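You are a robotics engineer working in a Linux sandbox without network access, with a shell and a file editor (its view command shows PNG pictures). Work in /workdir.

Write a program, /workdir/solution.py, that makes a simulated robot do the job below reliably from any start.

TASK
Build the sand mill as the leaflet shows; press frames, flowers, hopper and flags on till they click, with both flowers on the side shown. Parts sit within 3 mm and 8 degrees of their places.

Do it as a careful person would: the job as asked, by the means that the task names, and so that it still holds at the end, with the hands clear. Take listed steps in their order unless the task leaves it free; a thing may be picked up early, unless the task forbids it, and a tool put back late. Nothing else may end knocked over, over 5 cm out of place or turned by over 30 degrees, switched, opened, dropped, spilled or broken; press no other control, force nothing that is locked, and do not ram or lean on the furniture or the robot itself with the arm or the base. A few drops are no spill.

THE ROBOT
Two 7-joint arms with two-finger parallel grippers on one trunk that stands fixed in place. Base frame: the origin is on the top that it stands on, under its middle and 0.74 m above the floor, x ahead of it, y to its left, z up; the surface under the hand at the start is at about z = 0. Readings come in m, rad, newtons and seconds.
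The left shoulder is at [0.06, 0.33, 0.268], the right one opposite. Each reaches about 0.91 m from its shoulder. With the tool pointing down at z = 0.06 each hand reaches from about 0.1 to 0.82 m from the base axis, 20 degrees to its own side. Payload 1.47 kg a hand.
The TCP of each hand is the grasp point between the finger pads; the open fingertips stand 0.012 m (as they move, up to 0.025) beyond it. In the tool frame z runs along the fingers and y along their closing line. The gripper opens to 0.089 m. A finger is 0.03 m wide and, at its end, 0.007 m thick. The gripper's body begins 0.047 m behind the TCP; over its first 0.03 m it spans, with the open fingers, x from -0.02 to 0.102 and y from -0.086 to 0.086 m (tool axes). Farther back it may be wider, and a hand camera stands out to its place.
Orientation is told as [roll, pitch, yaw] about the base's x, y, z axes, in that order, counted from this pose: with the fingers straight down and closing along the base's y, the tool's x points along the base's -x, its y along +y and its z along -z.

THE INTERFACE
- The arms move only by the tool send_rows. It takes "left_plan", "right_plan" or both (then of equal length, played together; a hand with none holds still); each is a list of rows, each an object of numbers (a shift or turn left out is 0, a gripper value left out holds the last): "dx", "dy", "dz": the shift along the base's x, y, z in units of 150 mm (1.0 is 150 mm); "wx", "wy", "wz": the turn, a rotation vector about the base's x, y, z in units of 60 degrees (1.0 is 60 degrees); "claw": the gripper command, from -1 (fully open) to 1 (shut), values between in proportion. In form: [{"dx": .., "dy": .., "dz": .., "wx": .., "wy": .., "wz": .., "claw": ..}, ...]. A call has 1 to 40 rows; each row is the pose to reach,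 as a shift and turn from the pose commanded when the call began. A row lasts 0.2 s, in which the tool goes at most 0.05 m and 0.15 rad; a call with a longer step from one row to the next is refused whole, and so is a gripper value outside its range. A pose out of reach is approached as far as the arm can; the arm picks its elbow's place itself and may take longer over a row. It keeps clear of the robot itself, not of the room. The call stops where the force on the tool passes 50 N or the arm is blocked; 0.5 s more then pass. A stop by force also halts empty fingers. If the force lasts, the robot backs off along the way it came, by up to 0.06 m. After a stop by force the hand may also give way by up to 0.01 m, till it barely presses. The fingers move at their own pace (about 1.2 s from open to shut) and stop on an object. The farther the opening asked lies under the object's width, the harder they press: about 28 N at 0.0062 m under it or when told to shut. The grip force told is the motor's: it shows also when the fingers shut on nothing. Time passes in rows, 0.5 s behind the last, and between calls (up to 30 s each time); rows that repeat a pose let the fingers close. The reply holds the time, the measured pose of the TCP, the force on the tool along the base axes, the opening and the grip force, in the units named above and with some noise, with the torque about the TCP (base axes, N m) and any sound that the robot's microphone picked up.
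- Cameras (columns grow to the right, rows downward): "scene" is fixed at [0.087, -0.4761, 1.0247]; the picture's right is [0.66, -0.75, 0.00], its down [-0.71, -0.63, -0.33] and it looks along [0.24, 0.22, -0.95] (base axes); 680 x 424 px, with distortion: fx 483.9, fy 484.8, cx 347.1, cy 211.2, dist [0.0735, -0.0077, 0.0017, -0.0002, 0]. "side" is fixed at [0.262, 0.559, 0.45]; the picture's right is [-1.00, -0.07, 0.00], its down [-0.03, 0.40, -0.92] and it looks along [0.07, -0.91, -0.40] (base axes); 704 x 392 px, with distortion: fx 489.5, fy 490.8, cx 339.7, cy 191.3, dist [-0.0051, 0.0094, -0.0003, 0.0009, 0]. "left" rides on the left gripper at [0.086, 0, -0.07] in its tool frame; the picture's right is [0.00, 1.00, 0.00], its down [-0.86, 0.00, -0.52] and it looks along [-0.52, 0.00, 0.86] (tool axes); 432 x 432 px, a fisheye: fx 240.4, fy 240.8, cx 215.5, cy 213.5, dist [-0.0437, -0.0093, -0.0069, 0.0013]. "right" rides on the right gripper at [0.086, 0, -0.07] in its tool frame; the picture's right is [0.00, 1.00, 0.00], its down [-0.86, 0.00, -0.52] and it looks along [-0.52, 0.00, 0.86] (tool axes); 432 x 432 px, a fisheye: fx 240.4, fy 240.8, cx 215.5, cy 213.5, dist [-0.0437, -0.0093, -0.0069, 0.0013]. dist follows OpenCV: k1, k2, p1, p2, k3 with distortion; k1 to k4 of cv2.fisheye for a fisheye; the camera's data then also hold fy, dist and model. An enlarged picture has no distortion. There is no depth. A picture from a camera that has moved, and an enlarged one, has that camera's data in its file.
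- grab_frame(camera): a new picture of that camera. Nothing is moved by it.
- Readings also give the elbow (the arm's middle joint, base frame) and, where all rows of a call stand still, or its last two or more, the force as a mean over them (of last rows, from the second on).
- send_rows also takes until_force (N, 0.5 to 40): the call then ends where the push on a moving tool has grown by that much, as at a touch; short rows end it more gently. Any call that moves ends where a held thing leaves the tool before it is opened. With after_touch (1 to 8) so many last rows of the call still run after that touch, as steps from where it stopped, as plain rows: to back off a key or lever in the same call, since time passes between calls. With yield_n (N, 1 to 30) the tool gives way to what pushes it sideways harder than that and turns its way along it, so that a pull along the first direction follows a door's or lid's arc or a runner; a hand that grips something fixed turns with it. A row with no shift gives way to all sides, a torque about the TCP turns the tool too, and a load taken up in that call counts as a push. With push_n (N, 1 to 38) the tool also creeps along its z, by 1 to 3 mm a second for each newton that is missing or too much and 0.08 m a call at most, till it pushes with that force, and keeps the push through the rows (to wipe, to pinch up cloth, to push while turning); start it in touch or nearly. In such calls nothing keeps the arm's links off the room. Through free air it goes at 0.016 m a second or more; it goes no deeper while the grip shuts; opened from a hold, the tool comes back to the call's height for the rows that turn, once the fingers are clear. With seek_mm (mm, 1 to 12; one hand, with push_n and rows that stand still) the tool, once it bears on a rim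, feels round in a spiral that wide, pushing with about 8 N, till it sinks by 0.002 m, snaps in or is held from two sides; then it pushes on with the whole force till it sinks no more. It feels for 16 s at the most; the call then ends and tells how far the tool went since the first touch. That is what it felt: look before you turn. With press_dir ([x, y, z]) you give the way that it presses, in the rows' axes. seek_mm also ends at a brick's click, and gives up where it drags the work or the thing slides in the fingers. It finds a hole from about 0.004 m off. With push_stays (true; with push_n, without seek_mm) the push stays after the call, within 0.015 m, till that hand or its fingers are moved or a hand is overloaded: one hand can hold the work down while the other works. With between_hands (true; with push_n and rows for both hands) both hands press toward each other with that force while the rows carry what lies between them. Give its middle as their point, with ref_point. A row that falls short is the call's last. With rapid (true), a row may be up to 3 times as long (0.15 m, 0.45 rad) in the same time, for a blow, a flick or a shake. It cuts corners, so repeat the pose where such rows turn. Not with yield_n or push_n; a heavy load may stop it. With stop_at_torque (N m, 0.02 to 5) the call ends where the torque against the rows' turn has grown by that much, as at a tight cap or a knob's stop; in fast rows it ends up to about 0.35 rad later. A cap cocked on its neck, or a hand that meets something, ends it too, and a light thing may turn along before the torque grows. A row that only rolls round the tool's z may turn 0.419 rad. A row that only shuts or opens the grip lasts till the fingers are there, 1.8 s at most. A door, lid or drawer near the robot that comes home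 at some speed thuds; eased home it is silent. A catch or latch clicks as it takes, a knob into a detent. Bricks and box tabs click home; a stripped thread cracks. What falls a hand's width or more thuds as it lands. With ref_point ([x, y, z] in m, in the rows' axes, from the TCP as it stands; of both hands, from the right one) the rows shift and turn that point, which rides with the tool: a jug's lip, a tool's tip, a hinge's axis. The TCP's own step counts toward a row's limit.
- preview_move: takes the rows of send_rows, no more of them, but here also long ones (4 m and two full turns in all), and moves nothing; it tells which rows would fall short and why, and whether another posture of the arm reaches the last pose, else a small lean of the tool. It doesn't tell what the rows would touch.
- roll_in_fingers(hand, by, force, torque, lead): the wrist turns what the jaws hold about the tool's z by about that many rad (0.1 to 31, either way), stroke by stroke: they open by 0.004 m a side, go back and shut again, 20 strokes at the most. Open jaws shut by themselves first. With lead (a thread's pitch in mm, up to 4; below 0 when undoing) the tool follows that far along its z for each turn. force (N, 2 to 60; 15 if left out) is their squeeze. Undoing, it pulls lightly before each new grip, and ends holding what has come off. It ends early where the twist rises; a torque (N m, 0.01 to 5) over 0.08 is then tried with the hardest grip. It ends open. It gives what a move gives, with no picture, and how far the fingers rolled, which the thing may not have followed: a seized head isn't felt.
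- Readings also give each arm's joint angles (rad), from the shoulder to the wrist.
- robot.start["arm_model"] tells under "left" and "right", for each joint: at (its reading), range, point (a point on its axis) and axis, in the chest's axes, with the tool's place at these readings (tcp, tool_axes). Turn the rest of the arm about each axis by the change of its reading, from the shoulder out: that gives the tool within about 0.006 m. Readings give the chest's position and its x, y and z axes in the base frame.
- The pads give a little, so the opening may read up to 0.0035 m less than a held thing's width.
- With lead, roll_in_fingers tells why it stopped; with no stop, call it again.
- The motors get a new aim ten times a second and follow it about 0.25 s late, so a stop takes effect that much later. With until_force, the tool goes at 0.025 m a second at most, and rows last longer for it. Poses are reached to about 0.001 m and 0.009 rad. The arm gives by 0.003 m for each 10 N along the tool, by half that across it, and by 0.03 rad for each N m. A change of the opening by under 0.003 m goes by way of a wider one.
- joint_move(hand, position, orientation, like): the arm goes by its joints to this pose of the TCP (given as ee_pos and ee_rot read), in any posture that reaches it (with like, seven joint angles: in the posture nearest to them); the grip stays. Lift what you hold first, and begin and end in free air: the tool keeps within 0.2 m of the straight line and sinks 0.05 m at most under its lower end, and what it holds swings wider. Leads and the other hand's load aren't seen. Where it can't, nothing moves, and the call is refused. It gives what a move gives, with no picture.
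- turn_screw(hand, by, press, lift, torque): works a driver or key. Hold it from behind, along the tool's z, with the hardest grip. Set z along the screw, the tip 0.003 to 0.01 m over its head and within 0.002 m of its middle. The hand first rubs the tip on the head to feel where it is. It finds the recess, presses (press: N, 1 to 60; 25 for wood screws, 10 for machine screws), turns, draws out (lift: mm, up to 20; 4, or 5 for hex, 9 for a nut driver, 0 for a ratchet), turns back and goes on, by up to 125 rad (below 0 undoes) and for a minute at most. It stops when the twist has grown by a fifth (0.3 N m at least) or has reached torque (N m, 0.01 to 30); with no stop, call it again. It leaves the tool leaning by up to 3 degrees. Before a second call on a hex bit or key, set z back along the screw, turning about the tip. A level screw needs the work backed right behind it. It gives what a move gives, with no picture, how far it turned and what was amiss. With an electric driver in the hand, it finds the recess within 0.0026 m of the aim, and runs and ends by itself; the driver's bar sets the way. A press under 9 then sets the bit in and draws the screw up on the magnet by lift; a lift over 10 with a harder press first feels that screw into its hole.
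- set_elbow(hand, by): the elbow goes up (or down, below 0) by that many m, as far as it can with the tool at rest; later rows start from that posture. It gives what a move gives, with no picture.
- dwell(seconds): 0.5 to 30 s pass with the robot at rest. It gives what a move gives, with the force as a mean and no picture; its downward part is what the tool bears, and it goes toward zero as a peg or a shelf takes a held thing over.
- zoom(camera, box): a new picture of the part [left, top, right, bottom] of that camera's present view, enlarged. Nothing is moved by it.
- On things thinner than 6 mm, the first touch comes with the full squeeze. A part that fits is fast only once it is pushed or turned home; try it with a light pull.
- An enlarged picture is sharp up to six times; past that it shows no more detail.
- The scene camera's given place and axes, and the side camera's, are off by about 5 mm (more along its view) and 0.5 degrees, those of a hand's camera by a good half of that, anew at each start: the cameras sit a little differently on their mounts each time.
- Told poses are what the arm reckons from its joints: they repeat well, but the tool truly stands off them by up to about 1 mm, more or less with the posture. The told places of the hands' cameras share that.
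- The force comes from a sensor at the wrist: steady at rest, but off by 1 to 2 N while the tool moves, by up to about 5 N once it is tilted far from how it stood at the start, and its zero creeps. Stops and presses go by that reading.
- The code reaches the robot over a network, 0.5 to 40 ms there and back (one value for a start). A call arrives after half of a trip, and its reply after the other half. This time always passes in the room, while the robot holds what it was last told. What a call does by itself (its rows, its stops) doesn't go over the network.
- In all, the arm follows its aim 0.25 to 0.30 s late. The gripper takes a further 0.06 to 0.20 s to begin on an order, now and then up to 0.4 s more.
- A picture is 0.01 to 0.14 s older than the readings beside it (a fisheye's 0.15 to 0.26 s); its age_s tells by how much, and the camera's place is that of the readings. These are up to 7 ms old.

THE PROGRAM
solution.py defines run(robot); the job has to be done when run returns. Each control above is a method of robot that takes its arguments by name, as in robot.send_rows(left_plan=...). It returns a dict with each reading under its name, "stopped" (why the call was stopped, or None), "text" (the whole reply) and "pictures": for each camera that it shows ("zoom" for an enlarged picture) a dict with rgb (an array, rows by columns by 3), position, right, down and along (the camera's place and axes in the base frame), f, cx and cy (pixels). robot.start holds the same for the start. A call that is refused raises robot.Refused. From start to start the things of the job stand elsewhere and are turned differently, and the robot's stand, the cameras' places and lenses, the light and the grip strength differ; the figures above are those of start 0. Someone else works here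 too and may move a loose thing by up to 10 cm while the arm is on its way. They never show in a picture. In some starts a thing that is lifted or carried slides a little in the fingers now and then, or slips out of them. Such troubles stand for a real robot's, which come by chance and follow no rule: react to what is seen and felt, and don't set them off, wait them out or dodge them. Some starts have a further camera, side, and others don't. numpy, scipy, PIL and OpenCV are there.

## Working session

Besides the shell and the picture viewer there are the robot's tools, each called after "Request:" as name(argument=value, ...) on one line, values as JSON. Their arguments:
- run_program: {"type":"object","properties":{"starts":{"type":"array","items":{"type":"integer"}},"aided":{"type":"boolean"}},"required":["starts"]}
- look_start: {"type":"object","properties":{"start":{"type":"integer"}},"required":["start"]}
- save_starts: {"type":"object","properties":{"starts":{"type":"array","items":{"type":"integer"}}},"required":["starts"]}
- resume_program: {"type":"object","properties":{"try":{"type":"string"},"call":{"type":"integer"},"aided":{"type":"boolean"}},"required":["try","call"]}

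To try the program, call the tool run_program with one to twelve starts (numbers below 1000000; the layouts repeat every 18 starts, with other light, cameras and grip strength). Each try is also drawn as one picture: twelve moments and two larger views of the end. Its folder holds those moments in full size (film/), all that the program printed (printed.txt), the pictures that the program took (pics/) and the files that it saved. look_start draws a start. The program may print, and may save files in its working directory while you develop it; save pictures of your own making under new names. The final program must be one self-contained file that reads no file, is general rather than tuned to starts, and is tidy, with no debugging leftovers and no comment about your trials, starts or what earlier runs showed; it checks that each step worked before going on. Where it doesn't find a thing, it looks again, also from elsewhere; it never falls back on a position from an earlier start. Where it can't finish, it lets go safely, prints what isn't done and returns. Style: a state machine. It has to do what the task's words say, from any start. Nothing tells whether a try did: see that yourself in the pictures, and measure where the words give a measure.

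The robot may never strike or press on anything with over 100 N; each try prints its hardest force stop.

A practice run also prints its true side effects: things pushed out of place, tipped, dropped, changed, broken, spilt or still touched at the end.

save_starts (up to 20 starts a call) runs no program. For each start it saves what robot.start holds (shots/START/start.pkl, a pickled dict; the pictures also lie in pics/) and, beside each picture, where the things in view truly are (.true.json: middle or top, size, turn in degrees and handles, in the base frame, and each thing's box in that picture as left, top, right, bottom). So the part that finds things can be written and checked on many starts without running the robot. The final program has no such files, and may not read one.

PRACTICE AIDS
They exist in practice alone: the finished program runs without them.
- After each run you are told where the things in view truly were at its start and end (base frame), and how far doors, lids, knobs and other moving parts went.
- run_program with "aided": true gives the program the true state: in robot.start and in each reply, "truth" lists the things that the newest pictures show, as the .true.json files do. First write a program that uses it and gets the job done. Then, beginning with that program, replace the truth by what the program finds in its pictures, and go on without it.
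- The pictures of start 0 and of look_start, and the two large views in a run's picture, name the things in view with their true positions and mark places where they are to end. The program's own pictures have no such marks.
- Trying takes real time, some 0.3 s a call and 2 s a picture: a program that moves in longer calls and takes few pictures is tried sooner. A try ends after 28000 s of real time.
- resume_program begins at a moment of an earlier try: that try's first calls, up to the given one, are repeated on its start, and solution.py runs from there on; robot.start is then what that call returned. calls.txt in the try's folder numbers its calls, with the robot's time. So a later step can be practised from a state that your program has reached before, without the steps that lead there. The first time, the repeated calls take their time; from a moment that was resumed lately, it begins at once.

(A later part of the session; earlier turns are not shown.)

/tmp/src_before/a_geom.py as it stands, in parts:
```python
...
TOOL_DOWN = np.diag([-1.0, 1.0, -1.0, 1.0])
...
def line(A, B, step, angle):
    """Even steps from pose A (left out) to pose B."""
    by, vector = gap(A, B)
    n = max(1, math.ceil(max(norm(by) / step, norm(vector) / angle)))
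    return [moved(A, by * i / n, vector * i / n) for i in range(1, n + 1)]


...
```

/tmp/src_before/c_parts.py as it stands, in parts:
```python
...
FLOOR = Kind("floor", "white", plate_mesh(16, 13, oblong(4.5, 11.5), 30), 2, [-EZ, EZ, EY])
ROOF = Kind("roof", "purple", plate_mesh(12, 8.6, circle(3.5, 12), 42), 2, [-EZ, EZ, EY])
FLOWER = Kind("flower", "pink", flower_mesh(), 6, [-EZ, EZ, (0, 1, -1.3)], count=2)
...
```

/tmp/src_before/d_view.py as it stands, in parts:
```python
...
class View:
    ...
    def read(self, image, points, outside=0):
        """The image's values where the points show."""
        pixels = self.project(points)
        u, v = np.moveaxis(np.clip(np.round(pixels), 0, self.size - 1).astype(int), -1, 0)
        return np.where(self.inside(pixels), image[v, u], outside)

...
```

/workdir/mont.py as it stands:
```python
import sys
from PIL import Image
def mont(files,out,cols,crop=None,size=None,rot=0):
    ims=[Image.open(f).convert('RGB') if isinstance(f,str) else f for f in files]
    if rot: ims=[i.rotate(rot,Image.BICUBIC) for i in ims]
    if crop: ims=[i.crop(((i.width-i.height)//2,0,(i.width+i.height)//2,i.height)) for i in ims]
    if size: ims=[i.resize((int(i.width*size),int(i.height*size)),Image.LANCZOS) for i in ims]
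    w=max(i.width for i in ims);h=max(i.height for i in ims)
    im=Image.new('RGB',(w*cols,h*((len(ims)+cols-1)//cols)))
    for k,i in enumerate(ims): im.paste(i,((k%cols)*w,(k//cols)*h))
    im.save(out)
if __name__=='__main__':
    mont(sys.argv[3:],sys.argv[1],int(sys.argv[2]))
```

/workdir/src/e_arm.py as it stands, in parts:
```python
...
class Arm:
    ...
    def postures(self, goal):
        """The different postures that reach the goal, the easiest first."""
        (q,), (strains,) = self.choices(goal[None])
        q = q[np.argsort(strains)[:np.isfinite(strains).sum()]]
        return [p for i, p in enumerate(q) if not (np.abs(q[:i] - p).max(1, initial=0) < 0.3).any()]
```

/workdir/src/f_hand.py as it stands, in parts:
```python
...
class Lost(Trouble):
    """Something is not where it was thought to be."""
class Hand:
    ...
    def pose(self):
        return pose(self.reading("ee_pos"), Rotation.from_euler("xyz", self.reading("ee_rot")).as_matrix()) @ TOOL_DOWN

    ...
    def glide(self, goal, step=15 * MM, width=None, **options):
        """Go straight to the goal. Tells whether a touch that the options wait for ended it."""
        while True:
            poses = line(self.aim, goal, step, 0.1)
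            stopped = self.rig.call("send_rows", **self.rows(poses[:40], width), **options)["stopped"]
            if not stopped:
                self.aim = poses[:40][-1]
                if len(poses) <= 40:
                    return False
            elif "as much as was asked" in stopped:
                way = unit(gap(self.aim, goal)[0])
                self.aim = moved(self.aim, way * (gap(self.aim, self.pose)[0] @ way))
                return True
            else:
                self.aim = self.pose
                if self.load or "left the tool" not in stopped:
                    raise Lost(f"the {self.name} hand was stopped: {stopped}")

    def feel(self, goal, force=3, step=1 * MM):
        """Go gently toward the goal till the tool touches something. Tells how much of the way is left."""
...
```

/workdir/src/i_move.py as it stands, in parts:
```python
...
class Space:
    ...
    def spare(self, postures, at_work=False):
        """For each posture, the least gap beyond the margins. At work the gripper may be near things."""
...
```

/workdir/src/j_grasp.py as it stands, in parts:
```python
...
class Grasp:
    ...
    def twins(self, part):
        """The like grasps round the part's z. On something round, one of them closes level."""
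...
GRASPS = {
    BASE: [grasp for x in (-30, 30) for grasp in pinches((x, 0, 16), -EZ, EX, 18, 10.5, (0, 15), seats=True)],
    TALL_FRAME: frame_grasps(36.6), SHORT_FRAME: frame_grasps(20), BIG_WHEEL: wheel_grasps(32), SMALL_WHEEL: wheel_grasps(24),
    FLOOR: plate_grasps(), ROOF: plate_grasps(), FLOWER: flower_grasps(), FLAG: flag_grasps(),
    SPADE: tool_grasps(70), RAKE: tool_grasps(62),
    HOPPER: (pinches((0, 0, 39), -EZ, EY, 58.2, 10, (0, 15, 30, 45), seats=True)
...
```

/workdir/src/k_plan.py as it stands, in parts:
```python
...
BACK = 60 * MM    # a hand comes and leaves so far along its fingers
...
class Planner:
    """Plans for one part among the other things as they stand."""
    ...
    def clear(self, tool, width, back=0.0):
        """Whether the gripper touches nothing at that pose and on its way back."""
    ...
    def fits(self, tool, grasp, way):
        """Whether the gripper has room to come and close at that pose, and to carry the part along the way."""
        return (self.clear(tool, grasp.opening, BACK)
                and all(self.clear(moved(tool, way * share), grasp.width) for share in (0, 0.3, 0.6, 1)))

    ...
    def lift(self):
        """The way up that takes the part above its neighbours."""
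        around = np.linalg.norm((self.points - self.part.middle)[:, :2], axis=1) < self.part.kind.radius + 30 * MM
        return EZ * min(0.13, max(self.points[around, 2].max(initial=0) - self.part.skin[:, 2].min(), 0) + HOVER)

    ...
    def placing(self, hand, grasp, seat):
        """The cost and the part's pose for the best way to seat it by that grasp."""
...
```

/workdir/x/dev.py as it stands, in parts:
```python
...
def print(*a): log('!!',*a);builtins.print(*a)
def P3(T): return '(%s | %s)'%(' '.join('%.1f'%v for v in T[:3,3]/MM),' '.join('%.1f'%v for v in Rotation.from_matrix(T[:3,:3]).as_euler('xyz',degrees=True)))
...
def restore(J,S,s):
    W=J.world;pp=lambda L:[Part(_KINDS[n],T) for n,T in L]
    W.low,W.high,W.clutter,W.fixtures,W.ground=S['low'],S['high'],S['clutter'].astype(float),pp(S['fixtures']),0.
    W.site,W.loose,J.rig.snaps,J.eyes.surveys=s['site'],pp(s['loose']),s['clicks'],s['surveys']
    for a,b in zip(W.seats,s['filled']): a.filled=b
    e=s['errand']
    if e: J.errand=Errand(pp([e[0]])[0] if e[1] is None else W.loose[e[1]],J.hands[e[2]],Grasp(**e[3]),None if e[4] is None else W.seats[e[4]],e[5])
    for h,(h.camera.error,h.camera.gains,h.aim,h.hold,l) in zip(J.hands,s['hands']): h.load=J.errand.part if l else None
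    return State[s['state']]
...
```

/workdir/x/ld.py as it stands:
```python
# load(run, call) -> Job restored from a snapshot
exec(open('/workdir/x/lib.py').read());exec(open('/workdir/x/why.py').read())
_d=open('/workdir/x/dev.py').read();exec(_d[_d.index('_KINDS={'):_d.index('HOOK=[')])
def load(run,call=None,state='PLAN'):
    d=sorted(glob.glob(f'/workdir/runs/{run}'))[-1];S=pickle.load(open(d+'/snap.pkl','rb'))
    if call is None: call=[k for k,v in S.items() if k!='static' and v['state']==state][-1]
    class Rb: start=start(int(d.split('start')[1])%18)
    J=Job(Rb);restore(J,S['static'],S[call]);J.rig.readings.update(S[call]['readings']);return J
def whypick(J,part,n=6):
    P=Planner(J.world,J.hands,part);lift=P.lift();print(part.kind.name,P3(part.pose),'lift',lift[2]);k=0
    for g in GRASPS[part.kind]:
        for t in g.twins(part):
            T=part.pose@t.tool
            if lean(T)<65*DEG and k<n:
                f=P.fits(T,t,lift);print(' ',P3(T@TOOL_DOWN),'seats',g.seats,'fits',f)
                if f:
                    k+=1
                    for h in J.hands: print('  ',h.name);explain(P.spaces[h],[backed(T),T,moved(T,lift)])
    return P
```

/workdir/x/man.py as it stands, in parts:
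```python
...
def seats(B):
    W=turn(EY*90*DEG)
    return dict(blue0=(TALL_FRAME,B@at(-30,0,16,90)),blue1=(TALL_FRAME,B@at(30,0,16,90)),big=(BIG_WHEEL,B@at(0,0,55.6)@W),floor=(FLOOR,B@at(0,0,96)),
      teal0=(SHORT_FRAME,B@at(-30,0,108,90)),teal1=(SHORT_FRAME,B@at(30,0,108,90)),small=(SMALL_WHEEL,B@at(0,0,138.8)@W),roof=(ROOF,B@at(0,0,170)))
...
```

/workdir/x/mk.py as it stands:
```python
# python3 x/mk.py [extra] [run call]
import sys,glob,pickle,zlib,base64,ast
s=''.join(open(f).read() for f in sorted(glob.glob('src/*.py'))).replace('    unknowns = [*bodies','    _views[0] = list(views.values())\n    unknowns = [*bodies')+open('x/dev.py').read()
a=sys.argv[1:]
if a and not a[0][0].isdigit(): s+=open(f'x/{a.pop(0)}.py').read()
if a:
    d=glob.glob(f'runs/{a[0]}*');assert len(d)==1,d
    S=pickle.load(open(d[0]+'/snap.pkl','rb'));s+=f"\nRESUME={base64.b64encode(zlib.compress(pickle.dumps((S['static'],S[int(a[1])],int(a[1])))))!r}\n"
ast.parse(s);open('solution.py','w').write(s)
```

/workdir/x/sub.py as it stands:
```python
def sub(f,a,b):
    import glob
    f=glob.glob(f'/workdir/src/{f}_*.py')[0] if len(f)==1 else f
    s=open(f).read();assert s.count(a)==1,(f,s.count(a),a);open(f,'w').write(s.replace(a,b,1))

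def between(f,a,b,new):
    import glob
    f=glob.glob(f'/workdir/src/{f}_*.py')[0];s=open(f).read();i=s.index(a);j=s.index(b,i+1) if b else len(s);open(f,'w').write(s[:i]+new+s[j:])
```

```bash
cd /workdir && cat src/d_view.py src/g_find.py; cat x/lib.py x/why.py
```

```text
# ---------------------------------------------------------------------------
# Pictures, and fitting the parts' edges to them
# ---------------------------------------------------------------------------

HUES = {  # from, to (degrees) and least saturation
    "wood": (18, 42, 0.26), "green": (100, 150, 0.25), "teal": (152, 200, 0.27), "blue": (204, 246, 0.27),
    "purple": (252, 296, 0.22), "pink": (312, 347, 0.3), "red": (347, 374, 0.42),
    "orange": (14, 31, 0.66), "yellow": (39, 64, 0.6)}
COLOURS = ["other", "dark", "white"] + list(HUES)
WOOD = np.array([159.0, 125.0, 86.0])


class Camera:
    """What is learnt about a camera: how it sits off its told place, and its white balance."""

    sigma = (3, 3, 3, 0.35, 0.35, 0.35)

    def __init__(self):
        self.error = np.eye(4)
        self.gains = np.ones(3)

    def nudge(self, change):
        self.error = self.error @ change


class View:
    """A picture with its camera, and the grippers (triangles) and arms (balls) that may hide things in it."""

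    def __init__(self, picture, camera, triangles=NOTHING.triangles, balls=np.zeros((0, 4))):
        self.camera, self.triangles, self.balls = camera, triangles, balls
        axes = np.c_[picture["right"], picture["down"], picture["along"]]
        self.told = pose(picture["position"], Rotation.from_matrix(axes).as_matrix())
        self.sigma = (0.3, 0.3, 0.3, 0.06, 0.06, 0.06)
        self.focal = np.array([picture["f"], picture.get("fy", picture["f"])])
        self.centre = np.array([picture["cx"], picture["cy"]])
        self.model, self.dist = picture.get("model"), picture.get("dist")
        self.rgb = np.asarray(picture["rgb"])
        self.smooth = cv2.GaussianBlur(np.sqrt(self.rgb.astype(np.float32) * 255), (0, 0), 0.8)
        self.size = np.array(self.rgb.shape[1::-1])
        self.gains, self._labels = camera.gains, None

    def copy(self):
        view = copy.copy(self)
        view._labels = self.labels
        return view

    def nudge(self, change):
        self.told = self.told @ change

    @property
    def pose(self):
        return self.told @ self.camera.error

    @property
    def eye(self):
        return self.pose[:3, 3]

    @property
    def labels(self):
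        """For each pixel, its index in COLOURS."""
        if self._labels is None:
            rgb = cv2.GaussianBlur(self.rgb.astype(np.float32), (0, 0), 0.7) * np.float32(self.gains / 255)
            h, s, v = cv2.split(cv2.cvtColor(rgb, cv2.COLOR_RGB2HSV))
            labels = np.zeros(h.shape, np.uint8)
            for name, (low, high, least) in HUES.items():
                labels[((h - low) % 360 < high - low) & (s > least)] = COLOURS.index(name)
            beige = (h > 15) & (h < 60) & (s * (1 - h / 60) < 0.13) & (s < 0.4)
            labels[beige] = COLOURS.index("other")
            labels[(s < 0.2 + 0.06 * beige) & (v > 0.55)] = COLOURS.index("white")
            labels[(h > 43) & (h < 64) & (s > 0.4)] = COLOURS.index("yellow")
            labels[(v < 0.07) | ((v < 0.3) & (s * v < 0.07))] = COLOURS.index("dark")
            self._labels = labels
        return self._labels

    def balance(self):
        """Set the camera's white balance by the table's wood."""
        pixels = self.project(lattice(np.arange(0, 0.42, 0.008), np.arange(-0.46, 0.7, 0.008), [0]))
        u, v = pixels[self.inside(pixels)].astype(int).T
        rgb = cv2.GaussianBlur(self.rgb, (0, 0), 1)[v, u] + 1.0
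        tints = rgb / rgb.sum(1, keepdims=True)
        wood = rgb[np.linalg.norm(tints - (0.445, 0.335, 0.22), axis=1) < 0.085]
        if len(wood) > 200:
            self.gains, self._labels = WOOD / np.median(wood, 0), None
            self.camera.gains = self.gains

    def mask(self, colour):
        return self.labels == COLOURS.index(colour)

    def project(self, points, rim=1.04):
        x, y, z = np.moveaxis(apply(inv(self.pose), points), -1, 0)
        if self.model == "fisheye":
            r = np.hypot(x, y) + 1e-12
            angle = np.minimum(np.arctan2(r, z), 1.4)
            scale = angle * np.polyval([*self.dist[::-1], 1], angle ** 2) / r
            scale = np.where(angle < rim, scale, 100 / r)
            x, y = x * scale, y * scale
        else:
            x, y = x / np.maximum(z, 1e-3), y / np.maximum(z, 1e-3)
            if self.dist is not None:
                k1, k2, p1, p2, k3 = self.dist
                r2 = np.minimum(x * x + y * y, 1.5)
                scale = np.polyval([k3, k2, k1, 1], r2) + 2 * (p1 * y + p2 * x)
                x, y = x * scale + p2 * r2, y * scale + p1 * r2
        return np.stack([x, y], -1) * self.focal + self.centre

    def inside(self, pixels, border=0):
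        return ((pixels >= border) & (pixels <= self.size - 1 - border)).all(-1)

    def read(self, image, points, outside=0):
        """The image's values where the points show."""
        pixels = self.project(points)
        u, v = np.moveaxis(np.clip(np.round(pixels), 0, self.size - 1).astype(int), -1, 0)
        return np.where(self.inside(pixels), image[v, u], outside)

    def shows(self, points, triangles=NOTHING.triangles):
        """Which points lie in the picture, hidden neither by the robot nor by the triangles."""
        eye = self.eye
        rays, centres = points - eye, self.balls[:, :3] - eye
        share = np.clip(rays @ centres.T / (rays ** 2).sum(1)[:, None], 0, 1)
        clear = (np.linalg.norm(share[..., None] * rays[:, None] - centres, axis=2) > self.balls[:, 3]).all(1)
        clear &= self.inside(self.project(points), 4)
        clear[clear] = ~hidden(points[clear], eye, np.concatenate([triangles, self.triangles]))
        return clear

    def silhouette(self, triangles):
        a, b, c = np.moveaxis(triangles - self.eye, 1, 0)
        corners = self.project(triangles[(np.cross(b, a) * c).sum(1) > 0])
        image = np.zeros(self.rgb.shape[:2], np.uint8)
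        for t in np.round(corners[(np.abs(corners) < 4000).all((1, 2))] * 16).astype(np.int32):
            cv2.fillConvexPoly(image, t, 1, shift=4)
        return image


class Matches:
    """The visible edge points of some parts in a view, and the picture's edges across each."""

    def __init__(self, view, body, cover, reach):
        eye = view.eye
        rows = []
        for kind, T in body.pieces:
            points, ways = apply(T, kind.edge_points), kind.edge_ways @ T[:3, :3].T
            a, b = np.einsum("nkj,nj->kn", ways[:, 1:], unit(eye - points))
            outline = a * b < 0
            crease = ((ways[:, 1] * ways[:, 2]).sum(1) < 0.6) & (np.maximum(a, b) > 0.1)
            colour = np.full(len(points), COLOURS.index(kind.colour))
            rows.append(np.c_[points, ways[:, 0], ways[:, 1] + ways[:, 2], outline, colour][outline | crease])
        rows = np.concatenate(rows)
        rows = rows[view.shows(rows[:, :3], cover)]
        self.points = rows[:, :3]
        if len(rows):
            self._search(view, rows[:, 3:6], rows[:, 6:9], rows[:, 9:10] > 0, rows[:, 10:], reach)

    def _search(self, view, tangents, outwards, outline, colour, reach):
        pixels = view.project(self.points)
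        slopes = np.stack([view.project(self.points + 1e-5 * a) - pixels for a in np.eye(3)], 2) / 1e-5
        along = unit(np.einsum("nij,nj->ni", slopes, tangents))
        across = along[:, ::-1] * [-1, 1]
        across[np.einsum("ni,nij,nj->n", across, slopes, outwards) < 0] *= -1
        self.slopes = np.einsum("ni,nij->nj", across, slopes)
        self.scale = np.linalg.norm(self.slopes, axis=1)
        span = int(np.clip(2.5 * reach * np.median(self.scale), 4, 40))
        steps = np.arange(-span - 2, span + 3)
        grid = (pixels[:, None] + across[:, None] * steps[:, None]).astype(np.float32)
        profile = sum(cv2.remap(view.smooth, grid + np.float32(side * along[:, None]), None, cv2.INTER_CUBIC,
                                borderMode=cv2.BORDER_REPLICATE) for side in (-1.5, 0, 1.5)) / 3
        change = np.linalg.norm(profile[:, 2:] - profile[:, :-2], axis=2)
        before, here, after = change[:, :-2], change[:, 1:-1], change[:, 2:]
        peak = (here > before) & (here >= after) & (here > 5)
        own = cv2.remap(view.labels, grid, None, cv2.INTER_NEAREST) == colour
        inner, outer = own[:, :-4] | own[:, 1:-3], own[:, 4:]
        fitting = np.where(outline, inner * (1 - 0.55 * outer), 0.7 * (inner | outer))
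        self.offsets = steps[2:-2] + peak * 0.5 * (before - after) / np.minimum(before - 2 * here + after, -1e-6)
        self.weights = peak * here / (here + 15) * np.maximum(fitting, 0.12)

    def pull(self, guess, reach):
        """Where the nearest edges lie (pixels across), how sure each is, and its weight in a fit."""
        width = np.maximum(0.75, reach * self.scale)
        near = self.weights * np.exp(-0.5 * ((self.offsets - guess[:, None]) / width[:, None]) ** 2)
        total = near.sum(1) + 1e-9
        sure = total / (total + 0.08)
        return (near * self.offsets).sum(1) / total, sure, sure / width ** 2 / max(6, len(sure) / 40)

    def jacobian(self, frame):
        """Pixels across for each shift and turn of the points in that frame."""
        R = frame[:3, :3]
        return np.c_[self.slopes @ R, np.cross(self.points - frame[:3, 3], self.slopes) @ R]


class Body:
    """Pieces (kind, pose) that move as one in a fit.

    sigma tells how far they may be off (mm and degrees) along and about the axes of the frame.
    After a fit, score is the share of their visible edge that the pictures confirm.
    """

    def __init__(self, pieces, sigma, frame=None, only_in=None):
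        self.pieces, self.sigma, self.only_in = list(pieces), sigma, only_in
        kind, T = self.pieces[0]
        self.frame = pose(apply(T, kind.middle)) if frame is None else frame
        self.score, self.points = 0.0, 0

    @property
    def pose(self):
        return self.pieces[0][1]

    def nudge(self, change):
        motion = self.frame @ change @ inv(self.frame)
        self.pieces = [(kind, motion @ T) for kind, T in self.pieces]
        self.frame = self.frame @ change


def triangles_of(pieces):
    return np.concatenate([NOTHING.triangles] + [apply(T, kind.mesh.triangles) for kind, T in pieces])


def fit(bodies, views, others=(), reach=2.5 * MM, cameras=()):
    """Move the bodies (and the cameras' mounts, if given) till their edges lie on those of the views.

    The other pieces only hide things.
    """
    views = {view: view.copy() for view in views}
    pairs = [(body, views[view]) for body in bodies for view in views if body.only_in in (None, view)]
    unknowns = [*bodies, *views.values(), *cameras]
    column = {id(thing): slice(6 * i, 6 * i + 6) for i, thing in enumerate(unknowns)}
    sigma = np.maximum([thing.sigma for thing in unknowns], 1e-3) * np.repeat([MM, DEG], 3)
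    stiffness, state = sigma.ravel() ** -2.0, np.zeros(sigma.size)
    for width in np.geomspace(reach, 0.25 * MM, 2 + int(math.log2(reach / (0.25 * MM)))):
        cover = triangles_of([piece for body in bodies for piece in body.pieces] + list(others))
        terms = []
        for body, view in pairs:
            matches = Matches(view, body, cover, width)
            if len(matches.points):
                J = np.zeros((len(matches.points), sigma.size))
                J[:, column[id(body)]] = matches.jacobian(body.frame)
                for thing in (view, view.camera):
                    if id(thing) in column:
                        J[:, column[id(thing)]] = -matches.jacobian(view.pose)
                terms.append((body, matches, J))
        step = np.zeros(sigma.size)
        for _ in range(8):
            normal, target = np.diag(stiffness), -stiffness * state
            for _, matches, J in terms:
                offsets, _, weights = matches.pull(J @ step, width)
                normal += J.T @ (J * weights[:, None])
                target += J.T @ (weights * offsets)
            step = np.linalg.solve(normal, target)
        state += step
        for thing, change in zip(unknowns, step.reshape(-1, 6)):
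            thing.nudge(pose(change[:3]) @ turn(change[3:]))
    for body in bodies:
        sure = np.concatenate([[]] + [m.pull(J @ step, width)[1] for b, m, J in terms if b is body])
        body.score, body.points = sure.sum() / (len(sure) + 4), len(sure)


# ---------------------------------------------------------------------------
# Finding parts in wide views: by colour, then by outline, then by edges
# ---------------------------------------------------------------------------

CELL = 8 * MM
VOLUME = lattice(np.arange(-0.2, 0.8, CELL), np.arange(-0.96, 0.8, CELL), np.arange(CELL / 2, 0.32, CELL))


def grown(mask, pixels):
    disc = cv2.getStructuringElement(cv2.MORPH_ELLIPSE, (2 * pixels + 1,) * 2)
    return cv2.dilate(mask.astype(np.uint8), disc) > 0


def laid_down(kind, T):
    """The nearest pose in which the part lies still on the table."""
    vector = min((swing(T[:3, :3] @ twin.T @ rest[2, :3], EZ) for rest in kind.rests
                  for twin in (kind.twins if kind.folds else turn(EZ * (heading(rest[2]) - heading(T[2])))[None])[:, :3, :3]),
                 key=norm)
    laid = turn(vector, apply(T, kind.middle)) @ T
    return moved(laid, -EZ * apply(laid, kind.corners)[:, 2].min())


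def body_of(part, slack=3):
    """A part as a body for a fit. If it seems to lie on the table or stand in its holder, it is kept there."""
    if part.in_holder:
        upright = turn(swing(part.pose[:3, 2], EZ), part.middle) @ part.pose
        upright[2, 3] = HELD_AT[part.kind]
        return Body([(part.kind, upright)], (slack, slack, 0.5, 1.5, 1.5, 2 * slack))
    laid = laid_down(part.kind, part.pose)
    off = np.abs(apply(laid, part.kind.corners) - apply(part.pose, part.kind.corners)).max()
    if off < (15 if part.kind is BASE else 1.5 if part.kind is FLAG else 4) * MM:
        return Body([(part.kind, laid)], (slack, slack, 0.2, 0.1, 0.1, slack))
    return Body([part.piece], (slack,) * 6)


class Patch:
    """What a view shows round a point, in cells: 1 for a kind's colour, -1 for background, 0 where it can't tell."""

    HALF = 36

    def __init__(self, view, image, point, kind):
        self.eye = view.eye
        along = unit(point - self.eye)
        axes = turn(swing(EZ, along))[:3, :3]
        cell = max(2.6 * MM, kind.radius / 18) / norm(point - self.eye)
        steps = (np.arange(-self.HALF, self.HALF, 0.5) + 0.25) * cell
        fine = view.read(image, self.eye + lattice(steps, steps, [1])[:, :, 0] @ axes.T)
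        self.values = np.pad(cv2.resize(fine.astype(np.float32), None, fx=0.5, fy=0.5)[1:-1, 1:-1], 1)
        self.lens = axes / (cell, cell, 1)
        skin = kind.skin[kind.skin[:, 2] > kind.edge_points[:, 2].min() - 1 * MM]
        self.skin = skin[spread(skin, kind.radius / 18)].astype(np.float32)

    def covered(self, poses):
        maps = (poses[:, :3, :3].swapaxes(1, 2) @ self.lens).astype(np.float32)
        rays = self.skin @ maps + ((poses[:, None, :3, 3] - self.eye) @ self.lens).astype(np.float32)
        u, v = (np.clip(rays[..., i] / rays[..., 2] + self.HALF, 0, 2 * self.HALF - 1).astype(np.int32) for i in (0, 1))
        cells = np.zeros((len(poses), *self.values.shape), bool)
        cells[np.arange(len(poses))[:, None], u, v] = True
        return cells

    def gain(self, poses):
        return self.covered(poses).reshape(len(poses), -1) @ self.values.ravel()

    def match(self, T):
        """The cells that speak for the pose, and all that speak."""
        cells = self.covered(T[None])[0]
        inside, around = self.values[cells], self.values[grown(cells, 5) & ~grown(cells, 1)]
        return np.array([inside.clip(0).sum(), np.abs(inside).clip(0.1).sum() + around.clip(0).sum()])


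def outline_match(patches, T):
    """How well the pose explains the patches, from 0 to 1."""
    support, total = sum((patch.match(T) for patch in patches), np.array([0, 1]))
    return support / total


def outline_poses(kind, point, patches, support):
    """Different poses near the point, on something up to that high, that fill the patches well; the best first."""
    def placed(rests, values):
        tilts = Rotation.from_rotvec(values[:, 3:] * (1, 1, 0)) * Rotation.from_rotvec(values[:, 3:] * EZ)
        T = rests.copy()
        T[:, :3, :3] = tilts.as_matrix() @ rests[:, :3, :3]
        T[:, :2, 3] = values[:, :2] - T[:, :2, :3] @ kind.middle
        T[:, 2, 3] = values[:, 2] - (T[:, 2, :3] @ kind.corners.T).min(1)
        return T

    rests = np.array([turn(EZ * yaw * DEG) @ rest for rest in kind.rests
                      for yaw in range(0, 360 // (kind.folds or 12) if abs(rest[2, 2]) > 0.99 else 360, 20)])
    values = np.zeros((len(rests), 6))   # x, y, the height of its lowest point, two tilts and the yaw
    values[:, :3] = point - placed(rests, values)[:, :3] @ np.r_[kind.middle, 1]
    for keep, size in ((32, 14), (20, 9), (14, 6), (10, 4), (8, 2.5), (8, 1.5)):
        brood = 400 // len(rests)
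        noise = RANDOM.normal(size=(len(rests), brood, 6)) * size * (MM, MM, 0.7 * MM, 0.6 * DEG, 0.6 * DEG, DEG)
        noise *= np.linspace(0, 1, brood)[:, None] ** 0.5
        tried = values[:, None] + noise
        tried[..., 2] = tried[..., 2].clip(0, support)
        poses = placed(np.repeat(rests, brood, 0), tried.reshape(-1, 6))
        gains = sum(patch.gain(poses) for patch in patches).reshape(-1, brood)
        gains = gains - np.abs(gains) * 0.15 * np.linalg.norm(tried[..., 3:5], axis=2)
        order = np.argsort(-gains.max(1))[:keep]
        rests, values = rests[order], tried[order, gains.argmax(1)[order]]
    poses = []
    for T in placed(rests, values):
        if all(kind.miss(T, other)[1] > 18 * DEG for other in poses):
            poses.append(T)
    return poses[:3]


def best_fit(kind, guesses, views, others, slack=4):
    """Of some rough poses, the one whose edges fit the views best, as a fitted body."""
    def merit(body):
        sunk = max(0, -apply(body.pose, kind.corners)[:, 2].min() - 2 * MM)
        upside_down = body.pose[2, 2] < -0.9
        return (body.score - 0.3 - sunk / (20 * MM) - 0.08 * upside_down) * body.points

    bodies = [body_of(Part(kind, T), slack) for T in guesses]
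    for body in bodies:
        fit([body], views, others, reach=3 * MM)
    DEBUG.append([(int(math.acos(np.clip(b.pose[2,2],-1,1))/DEG), round(float(b.score),2), b.points) for b in bodies])
    return max(bodies, key=merit)


def near(parts, point, distance=0.08):
    return [part.piece for part in parts if norm(part.middle - point) < part.kind.radius + distance]


def colour_share(pieces, views, cover):
    """What share of the pieces' visible skin has its own colour in the views."""
    hits = [[False]]
    for (kind, T), view in itertools.product(pieces, views):
        skin = apply(T, kind.skin[spread(kind.skin, kind.radius / 10)])
        in_shade = {"white": "other", "blue": "teal"}.get(kind.colour, kind.colour)
        lit = skin[view.shows(skin, cover) & (view.read(view.mask("dark"), skin) == 0)]
        lit = lit[spread(unit(lit - view.eye), kind.radius / 10 / norm(skin[0] - view.eye))]
        hits.append(view.read(grown(view.mask(kind.colour) | view.mask(in_shade), 2), lit))
    return np.concatenate(hits).mean()


class Finder:
    """Finds parts in some wide views of a still scene. What has been found no longer counts as evidence."""

    def __init__(self, views, region, close_views=lambda points: []):
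        self.views, self.region, self.close_views = views, region, close_views
        self.found = []
        self.taken = [np.zeros(view.labels.shape, bool) for view in views]
        indices = [np.arange(view.labels.size, dtype=np.int32).reshape(view.labels.shape) for view in views]
        self.pixels = [view.read(image, VOLUME) for view, image in zip(views, indices)]
        self.bare = self.count(~grown(~view.mask("wood"), 2) for view in views)

    def count(self, masks):
        """For each cell of the volume, in how many of the views' masks it shows."""
        return sum(mask.ravel()[pixels].astype(np.int8) for mask, pixels in zip(masks, self.pixels))

    def note(self, part):
        self.found.append(part)
        for view, taken in zip(self.views, self.taken):
            taken |= grown(view.silhouette(triangles_of([part.piece])), 2)

    def seeds(self, kind):
        """Points where the views agree on a patch of the kind's colour, the likeliest first."""
        votes = self.count(grown(self.own(view, kind), 2) for view in self.views)
        votes = (2 * votes - 2 - 5 * self.bare).clip(0).astype(np.float32) * self.region
        plan = votes.max(2)
        blobs = ndimage.gaussian_filter(plan, 0.45 * kind.radius / CELL)
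        blobs -= 1.3 * ndimage.gaussian_filter(plan, 0.9 * kind.radius / CELL)
        peaks = np.argwhere((blobs == ndimage.maximum_filter(blobs, 5)) & (blobs > 0.04))
        for i, j in sorted(peaks, key=lambda peak: -blobs[tuple(peak)])[:8]:
            window = np.s_[max(0, i - 3):i + 4, max(0, j - 3):j + 4]
            yield np.average(VOLUME[window].reshape(-1, 3), 0, votes[window].ravel() ** 4 + 1e-6)

    def own(self, view, kind):
        """Where the view shows that kind's colour, other than as a fringe or on parts found so far."""
        alike = {"red": ("red", "pink", "orange"), "yellow": ("yellow", "pink")}.get(kind.colour, [kind.colour])
        known = grown(view.silhouette(triangles_of(p.piece for p in self.found if p.kind.colour in alike)), 2)
        return ndimage.binary_opening(view.mask(kind.colour), np.ones((2, 2))) & ~known

    def evidence(self, kind, point):
        """The views that show most of the kind's colour round the point, and their patches."""
        patches = {}
        for view, taken in zip(self.views, self.taken):
            own, wood = self.own(view, kind), view.mask("wood")
            fringe = grown(own, 1) & ~own
            background = np.where(wood | view.mask("other"), 1.0, 0.15) * ~(own | fringe | taken)
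            patches[view] = Patch(view, own + 0.5 * (fringe & ~wood) - background, point, kind)
        amounts = {view: patch.values[24:-24, 24:-24].clip(0).sum() for view, patch in patches.items()}
        views = sorted(filter(amounts.get, patches), key=lambda view: -amounts[view] / norm(view.eye - point) ** 3)[:4]
        return views, [patches[view] for view in views]

    def confirms(self, part, others):
        """Whether the views still show the part in its place."""
        return colour_share([part.piece], self.views, triangles_of([part.piece] + near(others, part.middle, 0.15))) > 0.6

    def find(self, kind):
        """One more part of that kind, or None."""
        candidates = []
        for point in self.seeds(kind):
            views, patches = self.evidence(kind, point)
            if len(views) >= 2:
                under = [part.skin[np.linalg.norm(part.skin - point, axis=1) < kind.radius, 2] for part in self.found]
                guesses = outline_poses(kind, point, patches, max(np.concatenate([[24 * MM], *under])))
                candidates.append((outline_match(patches, guesses[0]), guesses, views, patches, point))
                if candidates[-1][0] > 0.85:
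                    break
        for match, guesses, views, patches, point in sorted(candidates, key=lambda candidate: -candidate[0])[:3]:
            if match > 0.4:
                close = self.close_views(apply(guesses[0], kind.corners))
                body = best_fit(kind, guesses, close + views[:4 - len(close)], near(self.found, point))
                DEBUG.append((round(float(match), 2), round(float(outline_match(patches, body.pose)), 2)))
                if body.score > 0.45 and body.score + outline_match(patches, body.pose) > 1.1:
                    self.note(Part(kind, body.pose))
                    return self.found[-1]
        return None

    def leaflet(self, base):
        """The leaflet, which leans somewhere behind the base."""
        places = lattice(np.arange(0.3, 0.7, 0.01), base.middle[1] + np.arange(-0.3, 0.3, 0.015), [0]).reshape(-1, 1, 3)
        points = places + LEAFLET.skin[spread(LEAFLET.skin, 30 * MM)]
        votes = sum(view.read(view.mask("white") - 2.0 * view.mask("wood") - 0.5 * view.mask("other"), points)
                    for view in self.views)
        body = Body([(LEAFLET, pose(places[votes.sum(1).argmax(), 0]))], (15, 15, 0.1, 0.1, 0.1, 6))
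        fit([body], self.views, reach=15 * MM)
        return Part(LEAFLET, body.pose)

    def clutter(self, low, high):
        """Points on the hull of all else that stands on the table between two corners."""
        filled = (self.bare == 0) & (self.count(self.taken) == 0) & (sum(pixels > 0 for pixels in self.pixels) > 0)
        filled &= ((VOLUME[..., :2] > low) & (VOLUME[..., :2] < high)).all(-1)
        filled[..., 0] = ndimage.binary_opening(filled[..., 0], np.ones((3, 3)))
        filled = np.logical_and.accumulate(filled, 2)
        return VOLUME[filled & ~ndimage.binary_erosion(filled, border_value=1)]


DEBUG = []
import glob,pickle,json,sys,time
exec(''.join(open(f).read() for f in sorted(glob.glob('/workdir/src/*.py'))))
np.set_printoptions(suppress=True,precision=3,linewidth=170)
def start(i): return pickle.load(open(f'/workdir/shots/{i}/start.pkl','rb'))
def arms(i):
    s=start(i);c=pose(s["chest position"], np.array(s["chest axes"]).T);return {h:Arm(s['arm_model'][h],c) for h in('left','right')}
def P3(T): return '(%s | %s)'%(' '.join('%.1f'%v for v in T[:3,3]/MM),' '.join('%.1f'%v for v in Rotation.from_matrix(T[:3,:3]).as_euler('xyz',degrees=True)))
def D3(A,B):
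    d=gap(A,B);return '[%s | %s]'%(' '.join('%.2f'%v for v in d[0]/MM),' '.join('%.2f'%v for v in d[1]/DEG))
import warnings;warnings.filterwarnings('ignore',message='Gimbal')
PAL=np.array([(128,128,128),(0,0,0),(255,255,255),(160,120,80),(0,200,0),(0,180,180),(0,0,255),(150,0,200),(255,120,200),(255,0,0),(255,128,0),(255,255,0)],np.uint8)
def show(ims,cols,name='m0.png',size=(300,300)):
    ims=[cv2.resize(np.ascontiguousarray(i),size,interpolation=cv2.INTER_AREA) for i in ims];ims+=[0*ims[0]]*(-len(ims)%cols)
    cv2.imwrite(name,np.concatenate([np.concatenate(ims[k:k+cols],1) for k in range(0,len(ims),cols)])[...,::-1])
import inspect,textwrap
_s=open('/workdir/src/i_move.py').read();_s=_s[_s.index('    def spare('):_s.index('    def passable')].replace('return np.concatenate(gaps, 1).min(1)','return dict(zip("wall upwall ground things avoid self1 self2".split(),[(int(min(g.min(),1)*1000),int(g.min(0).argmin())) for g in gaps]))').replace('def spare','def why')
exec(textwrap.dedent(_s))
def explain(S,poses):
    Q=S.arm.postures(poses[0])
    if not Q: print('   no IK')
    for q in Q:
        p=S.arm.follow(q,[T for A,B in zip(poses,poses[1:]) for T in line(A,B,.03,.2)])
        print('   ',q,'nofollow'*(p is None),{k:v for k,v in why(S,q[None] if p is None else p,True).items() if v[0]<5})
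```

```bash
cd /workdir && cat > /tmp/e.py <<'EOF'
exec(open('x/sub.py').read())
sub('x/dev.py',"    for a,b in zip(W.seats,s['filled'])","    J.eyes.stale=False\n    for a,b in zip(W.seats,s['filled'])")
sub('f','''        while True:
            poses = line(self.aim, goal, step, 0.1)''','''        for _ in range(6):
            poses = line(self.aim, goal, step, 0.1)''')
sub('f','''                if self.load or "left the tool" not in stopped:
                    raise Lost(f"the {self.name} hand was stopped: {stopped}")
''','''                if self.load or "left the tool" not in stopped:
                    break
        raise Lost(f"the {self.name} hand was stopped: {stopped}")
''')
EOF
python3 /tmp/e.py && python3 x/mk.py && export OMP_NUM_THREADS=1 && (timeout 170 python3 x/pl.py 033_start11 > /tmp/p1.txt 2>&1 & timeout 170 python3 x/pl.py 033_start2 > /tmp/p2.txt 2>&1; wait); cat /tmp/p1.txt /tmp/p2.txt
```

```text
033_start11 site (314.9 -54.2 0.0 | 0.1 0.1 -87.0) base (314.9 -54.2 0.0 | 0.1 0.1 -87.0) 3s
  blue:l(0°,0.2,3s)  blue:l(0°,0.2,2s)  yellow:r(15°,0.4,0s)  floor:l(0°,0.1,3s)  teal:l(0°,0.1,2s)  teal:r(0°,0.2,1s)  orange:r(0°,0.2,0s)  roof:l(0°,0.1,2s)  flower:r>ASIDE(3°,0.7,50s)  flower:r(20°,5.1,31s)  flower:r>ASIDE(2°,0.7,16s)  flower:r(29°,4.7,1s)  rake:r(14°,1.5,2s)  spade:r(24°,2.2,1s)  hopper:r(0°,0.0,8s)033_start2 site (300.0 11.4 0.0 | 0.0 0.0 -90.0) base (257.2 11.4 0.1 | -0.1 0.0 3.2) 2s
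  base:r(0°,0.1,1s)  blue:l(1°,0.1,3s)  blue:l(1°,0.3,1s)  yellow:r(0°,0.1,0s)  FAIL no way was found to fetch the floor
```

```bash
cd /workdir && export OMP_NUM_THREADS=1 && cat > /tmp/a.py <<'EOF'
exec(open('/workdir/x/ld.py').read())
J=load('033_start2');W=J.world
p=[p for p in W.loose if p.kind is FLOOR][0]
whypick(J,p,3)
J=load('033_start11');W=J.world
for p in W.loose: print(p.kind.name,P3(p.pose))
EOF
timeout 100 python3 /tmp/a.py | cut -c1-170 | head -70
```

```text
floor (107.5 -69.7 -0.8 | 0.0 -0.0 66.4) lift 0.04584864135853559
  (103.2 -79.4 26.0 | 0.0 -30.0 66.3) seats True fits True
   left
    [ 1.597  0.474  0.     1.847 -0.196  1.318 -0.289]  {'avoid': (-5, 17)}
    [ 2.195  0.585 -0.689  1.849  0.131  1.308 -0.545]  {'avoid': (-16, 8)}
    [ 1.01   0.589  0.688  1.825 -0.502  1.42  -0.055]  {'avoid': (-5, 17)}
   right
   no IK
  (111.7 -60.0 26.0 | -0.0 -30.0 -113.6) seats True fits True
   left
    [ 0.999  0.134 -0.095  2.606 -1.832 -0.486 -2.291]  {'avoid': (-33, 42)}
    [ 1.402 -0.148  0.007  2.784  1.379  0.281  1.26 ]  {'avoid': (-33, 42)}
    [ 0.556  0.146  0.357  2.592 -1.909 -0.432 -2.228] nofollow {'avoid': (-21, 27)}
    [ 0.728 -0.186  0.674  2.776  1.454  0.389  1.226]  {'avoid': (-33, 42)}
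    [ 1.659  0.177 -0.765  2.622 -1.737 -0.583 -2.354]  {'avoid': (-33, 42)}
    [ 2.139 -0.208 -0.729  2.805  1.234  0.154  1.351]  {'avoid': (-33, 42)}
   right
    [ 1.307  0.123 -0.     2.357  0.081  1.18   0.098]  {'avoid': (-56, 29)}
    [ 0.618  0.159  0.694  2.358 -0.015  1.177  0.185]  {'avoid': (-56, 29)}
    [ 1.995  0.16  -0.694  2.355  0.176  1.193  0.013]  {'avoid': (-56, 29)}
  (103.2 -79.4 26.0 | -0.0 30.0 -113.7) seats True fits True
   left
    [ 1.597  0.474  0.     1.847 -0.196  1.318  2.852]  {'avoid': (-5, 17)}
    [ 2.187  0.582 -0.68   1.849  0.125  1.307  2.601]  {'avoid': (-14, 8)}
   right
   no IK
roof (357.1 -217.2 -0.6 | 0.1 -0.1 173.7)
hopper (465.3 -320.1 -0.2 | 0.0 0.1 23.4)
sieve (435.4 -134.5 2.5 | 0.2 -0.6 16.9)
flower (309.7 -364.8 20.3 | 2.3 -0.5 15.3)
flower (268.6 -427.3 20.7 | -3.4 1.2 -90.1)
spade (389.7 -361.1 3.7 | -0.2 -0.7 88.5)
rake (389.9 -427.6 3.9 | -1.6 -0.2 93.2)
flag (456.9 -92.8 6.9 | -109.1 -84.6 -30.1)
flag (300.1 -285.8 6.5 | -113.8 -85.4 42.6)
```

```bash
cd /workdir && export OMP_NUM_THREADS=1 && cat > /tmp/a.py <<'EOF'
exec(open('/workdir/x/ld.py').read())
J=load('033_start2');W=J.world
part=[p for p in W.loose if p.kind is FLOOR][0]
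P=Planner(J.world,J.hands,part);lift=P.lift()
for g in GRASPS[FLOOR][:10]:
  for t in g.twins(part)[:1]:
    T=part.pose@t.tool
    print(P3(T@TOOL_DOWN),P.fits(T,t,lift))
    for h in J.hands:
        S=P.spaces[h];Q=S.arm.postures(T)
        if Q:
            q=max(Q,key=lambda q:S.spare(q[None],True)[0]);print('   ',h.name,q,{k:v for k,v in why(S,q[None],True).items() if v[0]<5})
J=load('033_start11');W=J.world
W.loose=[p for p in W.loose if p.kind is not ROOF]
for s in W.seats[:9]: s.filled=True
seat=W.seats[9]
for part in [p for p in W.loose if p.kind is FLOWER]:
  P=Planner(J.world,J.hands,part);lift=P.lift();print(P3(part.pose),lift)
  for g in GRASPS[FLOWER]:
    if g.seats:
        print(P3(g.tool),'place',P.placing(J.hands[1],g,seat)[0],[(P.clear(part.pose@t.tool,t.opening,BACK),P.fits(part.pose@t.tool,t,lift)) for t in g.twins(part)])
EOF
timeout 100 python3 /tmp/a.py | cut -c1-200 | head -70
```

```text
(103.2 -79.4 26.0 | 0.0 -30.0 66.3) True
    left [ 1.57   0.498 -0.     1.987 -0.222  1.153 -0.272] {}
    right [ 1.421 -0.216 -0.112  2.987 -2.569  0.179 -0.444] {'avoid': (-7, 37)}
(103.2 -79.4 26.0 | -0.0 30.0 -113.7) True
    left [ 1.57   0.498 -0.     1.988 -0.222  1.153  2.869] {}
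    right [ 1.869 -0.289 -0.688  3.035 -2.405  0.268  2.37 ] {'avoid': (-7, 29)}
(105.3 -74.8 24.7 | 0.0 -15.0 66.4) True
    left [ 1.51   0.32  -0.     2.257 -0.164  0.806 -0.346] {'avoid': (-10, 44)}
    right [ 1.493 -0.199 -0.418  3.049 -1.357  0.059 -1.879] {'avoid': (-17, 37)}
(105.3 -74.8 24.7 | -0.0 15.0 -113.6) True
    left [ 1.516  0.32  -0.006  2.258 -0.162  0.806  2.794] {'avoid': (-10, 45)}
    right [ 1.616 -0.209 -0.548  3.043 -1.395  0.084  1.29 ] {'avoid': (-17, 29)}
(107.5 -69.7 21.8 | 0.0 -0.0 66.4) True
    left [ 2.181  0.267 -0.685  2.485  0.371  0.477 -0.803] {'avoid': (-28, 44)}
    right [ 1.893 -0.199 -0.599  2.967 -0.324  0.356 -2.691] {'avoid': (-33, 36)}
(107.5 -69.7 21.8 | -0.0 0.0 -113.6) True
    left [ 0.768  0.257  0.644  2.487 -0.343  0.472  2.861] {'avoid': (-28, 45)}
    right [ 1.932 -0.204 -0.646  2.966 -0.353  0.359  0.471] {'avoid': (-33, 28)}
(109.7 -64.7 24.7 | 0.0 15.0 66.4) True
    left [ 0.862  0.162  0.584  2.678  0.423  0.116 -0.969] {'avoid': (-33, 44)}
(109.7 -64.7 24.7 | -0.0 -15.0 -113.6) True
    left [0.724 0.176 0.696 2.686 0.292 0.105 2.271] {'avoid': (-33, 45)}
    right [ 0.681 -0.028  0.681  2.735  0.11   0.687  0.107] {'avoid': (-52, 28)}
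(111.7 -60.0 26.0 | 0.0 30.0 66.4) True
    left [ 1.458  0.138  0.006  2.607  1.827  0.259 -2.296] {'avoid': (-33, 47)}
    right [ 0.609  0.238  0.699  2.485 -0.077  0.993 -2.907] {'avoid': (-51, 36)}
(111.7 -60.0 26.0 | -0.0 -30.0 -113.6) True
    left [ 0.271  0.378  0.805  2.792 -0.641 -0.271  2.804] {'avoid': (-33, 42)}
    right [ 2.028  0.238 -0.692  2.479  0.267  1.021 -0.051] {'avoid': (-51, 28)}
(309.7 -364.8 20.3 | 2.3 -0.5 15.3) [0.    0.    0.047]
(-15.6 0.0 29.0 | 180.0 40.0 180.0) place 3.4372473494763227 [(False, False), (False, False), (False, False), (False, False), (False, False), (False, False)]
(-12.1 0.0 29.5 | 180.0 30.0 180.0) place 4.104369255604878 [(False, False), (False, False), (False, False), (False, False), (False, False), (False, False)]
(-8.3 0.0 29.0 | 180.0 20.0 180.0) place 4.6923438347693995 [(False, False), (False, False), (False, False), (False, False), (False, False), (True, False)]
(8.3 0.0 29.0 | 180.0 20.0 0.0) place 4.6923438347694 [(False, False), (False, False), (True, False), (False, False), (False, False), (False, False)]
(12.1 0.0 29.5 | 180.0 30.0 0.0) place 4.104369255604885 [(False, False), (False, False), (False, False), (False, False), (False, False), (False, False)]
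(15.6 0.0 29.0 | 180.0 40.0 0.0) place 3.4372473494763223 [(False, False), (False, False), (False, False), (False, False), (False, False), (False, False)]
(268.6 -427.3 20.7 | -3.4 1.2 -90.1) [0.    0.    0.047]
(-15.6 0.0 29.0 | 180.0 40.0 180.0) place 3.4372473494763227 [(False, False), (True, False), (False, False), (False, False), (False, False), (False, False)]
(-12.1 0.0 29.5 | 180.0 30.0 180.0) place 4.104369255604878 [(False, False), (True, False), (False, False), (False, False), (False, False), (False, False)]
(-8.3 0.0 29.0 | 180.0 20.0 180.0) place 4.6923438347693995 [(False, False), (True, False), (False, False), (False, False), (False, False), (False, False)]
(8.3 0.0 29.0 | 180.0 20.0 0.0) place 4.6923438347694 [(False, False), (False, False), (False, False), (False, False), (True, False), (False, False)]
(12.1 0.0 29.5 | 180.0 30.0 0.0) place 4.104369255604885 [(False, False), (False, False), (False, False), (False, False), (True, False), (False, False)]
(15.6 0.0 29.0 | 180.0 40.0 0.0) place 3.4372473494763223 [(False, False), (False, False), (False, False), (False, False), (True, False), (False, False)]
```

```bash
cd /workdir && ls runs/033_start2 runs/033_start2/film | head -60; python3 mont.py m0.png 2 shots/2/pics/*scene.png shots/11/pics/*scene.png
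```

```text
runs/033_start2:
calls.txt
film
film.png
fit001.jpg
fit002.jpg
fit003.jpg
fit004.jpg
fit005.jpg
fit006.jpg
fit007.jpg
fit008.jpg
fit009.jpg
fit010.jpg
fit011.jpg
fit012.jpg
fit013.jpg
fit014.jpg
out.txt
pics
printed.txt
snap.pkl
solution.py
sv.pkl

runs/033_start2/film:
00_0s.png
01_22s.png
02_39s.png
03_61s.png
04_81s.png
05_94s.png
06_116s.png
07_130s.png
08_152s.png
09_178s.png
10_200s.png
11_234s.png
```

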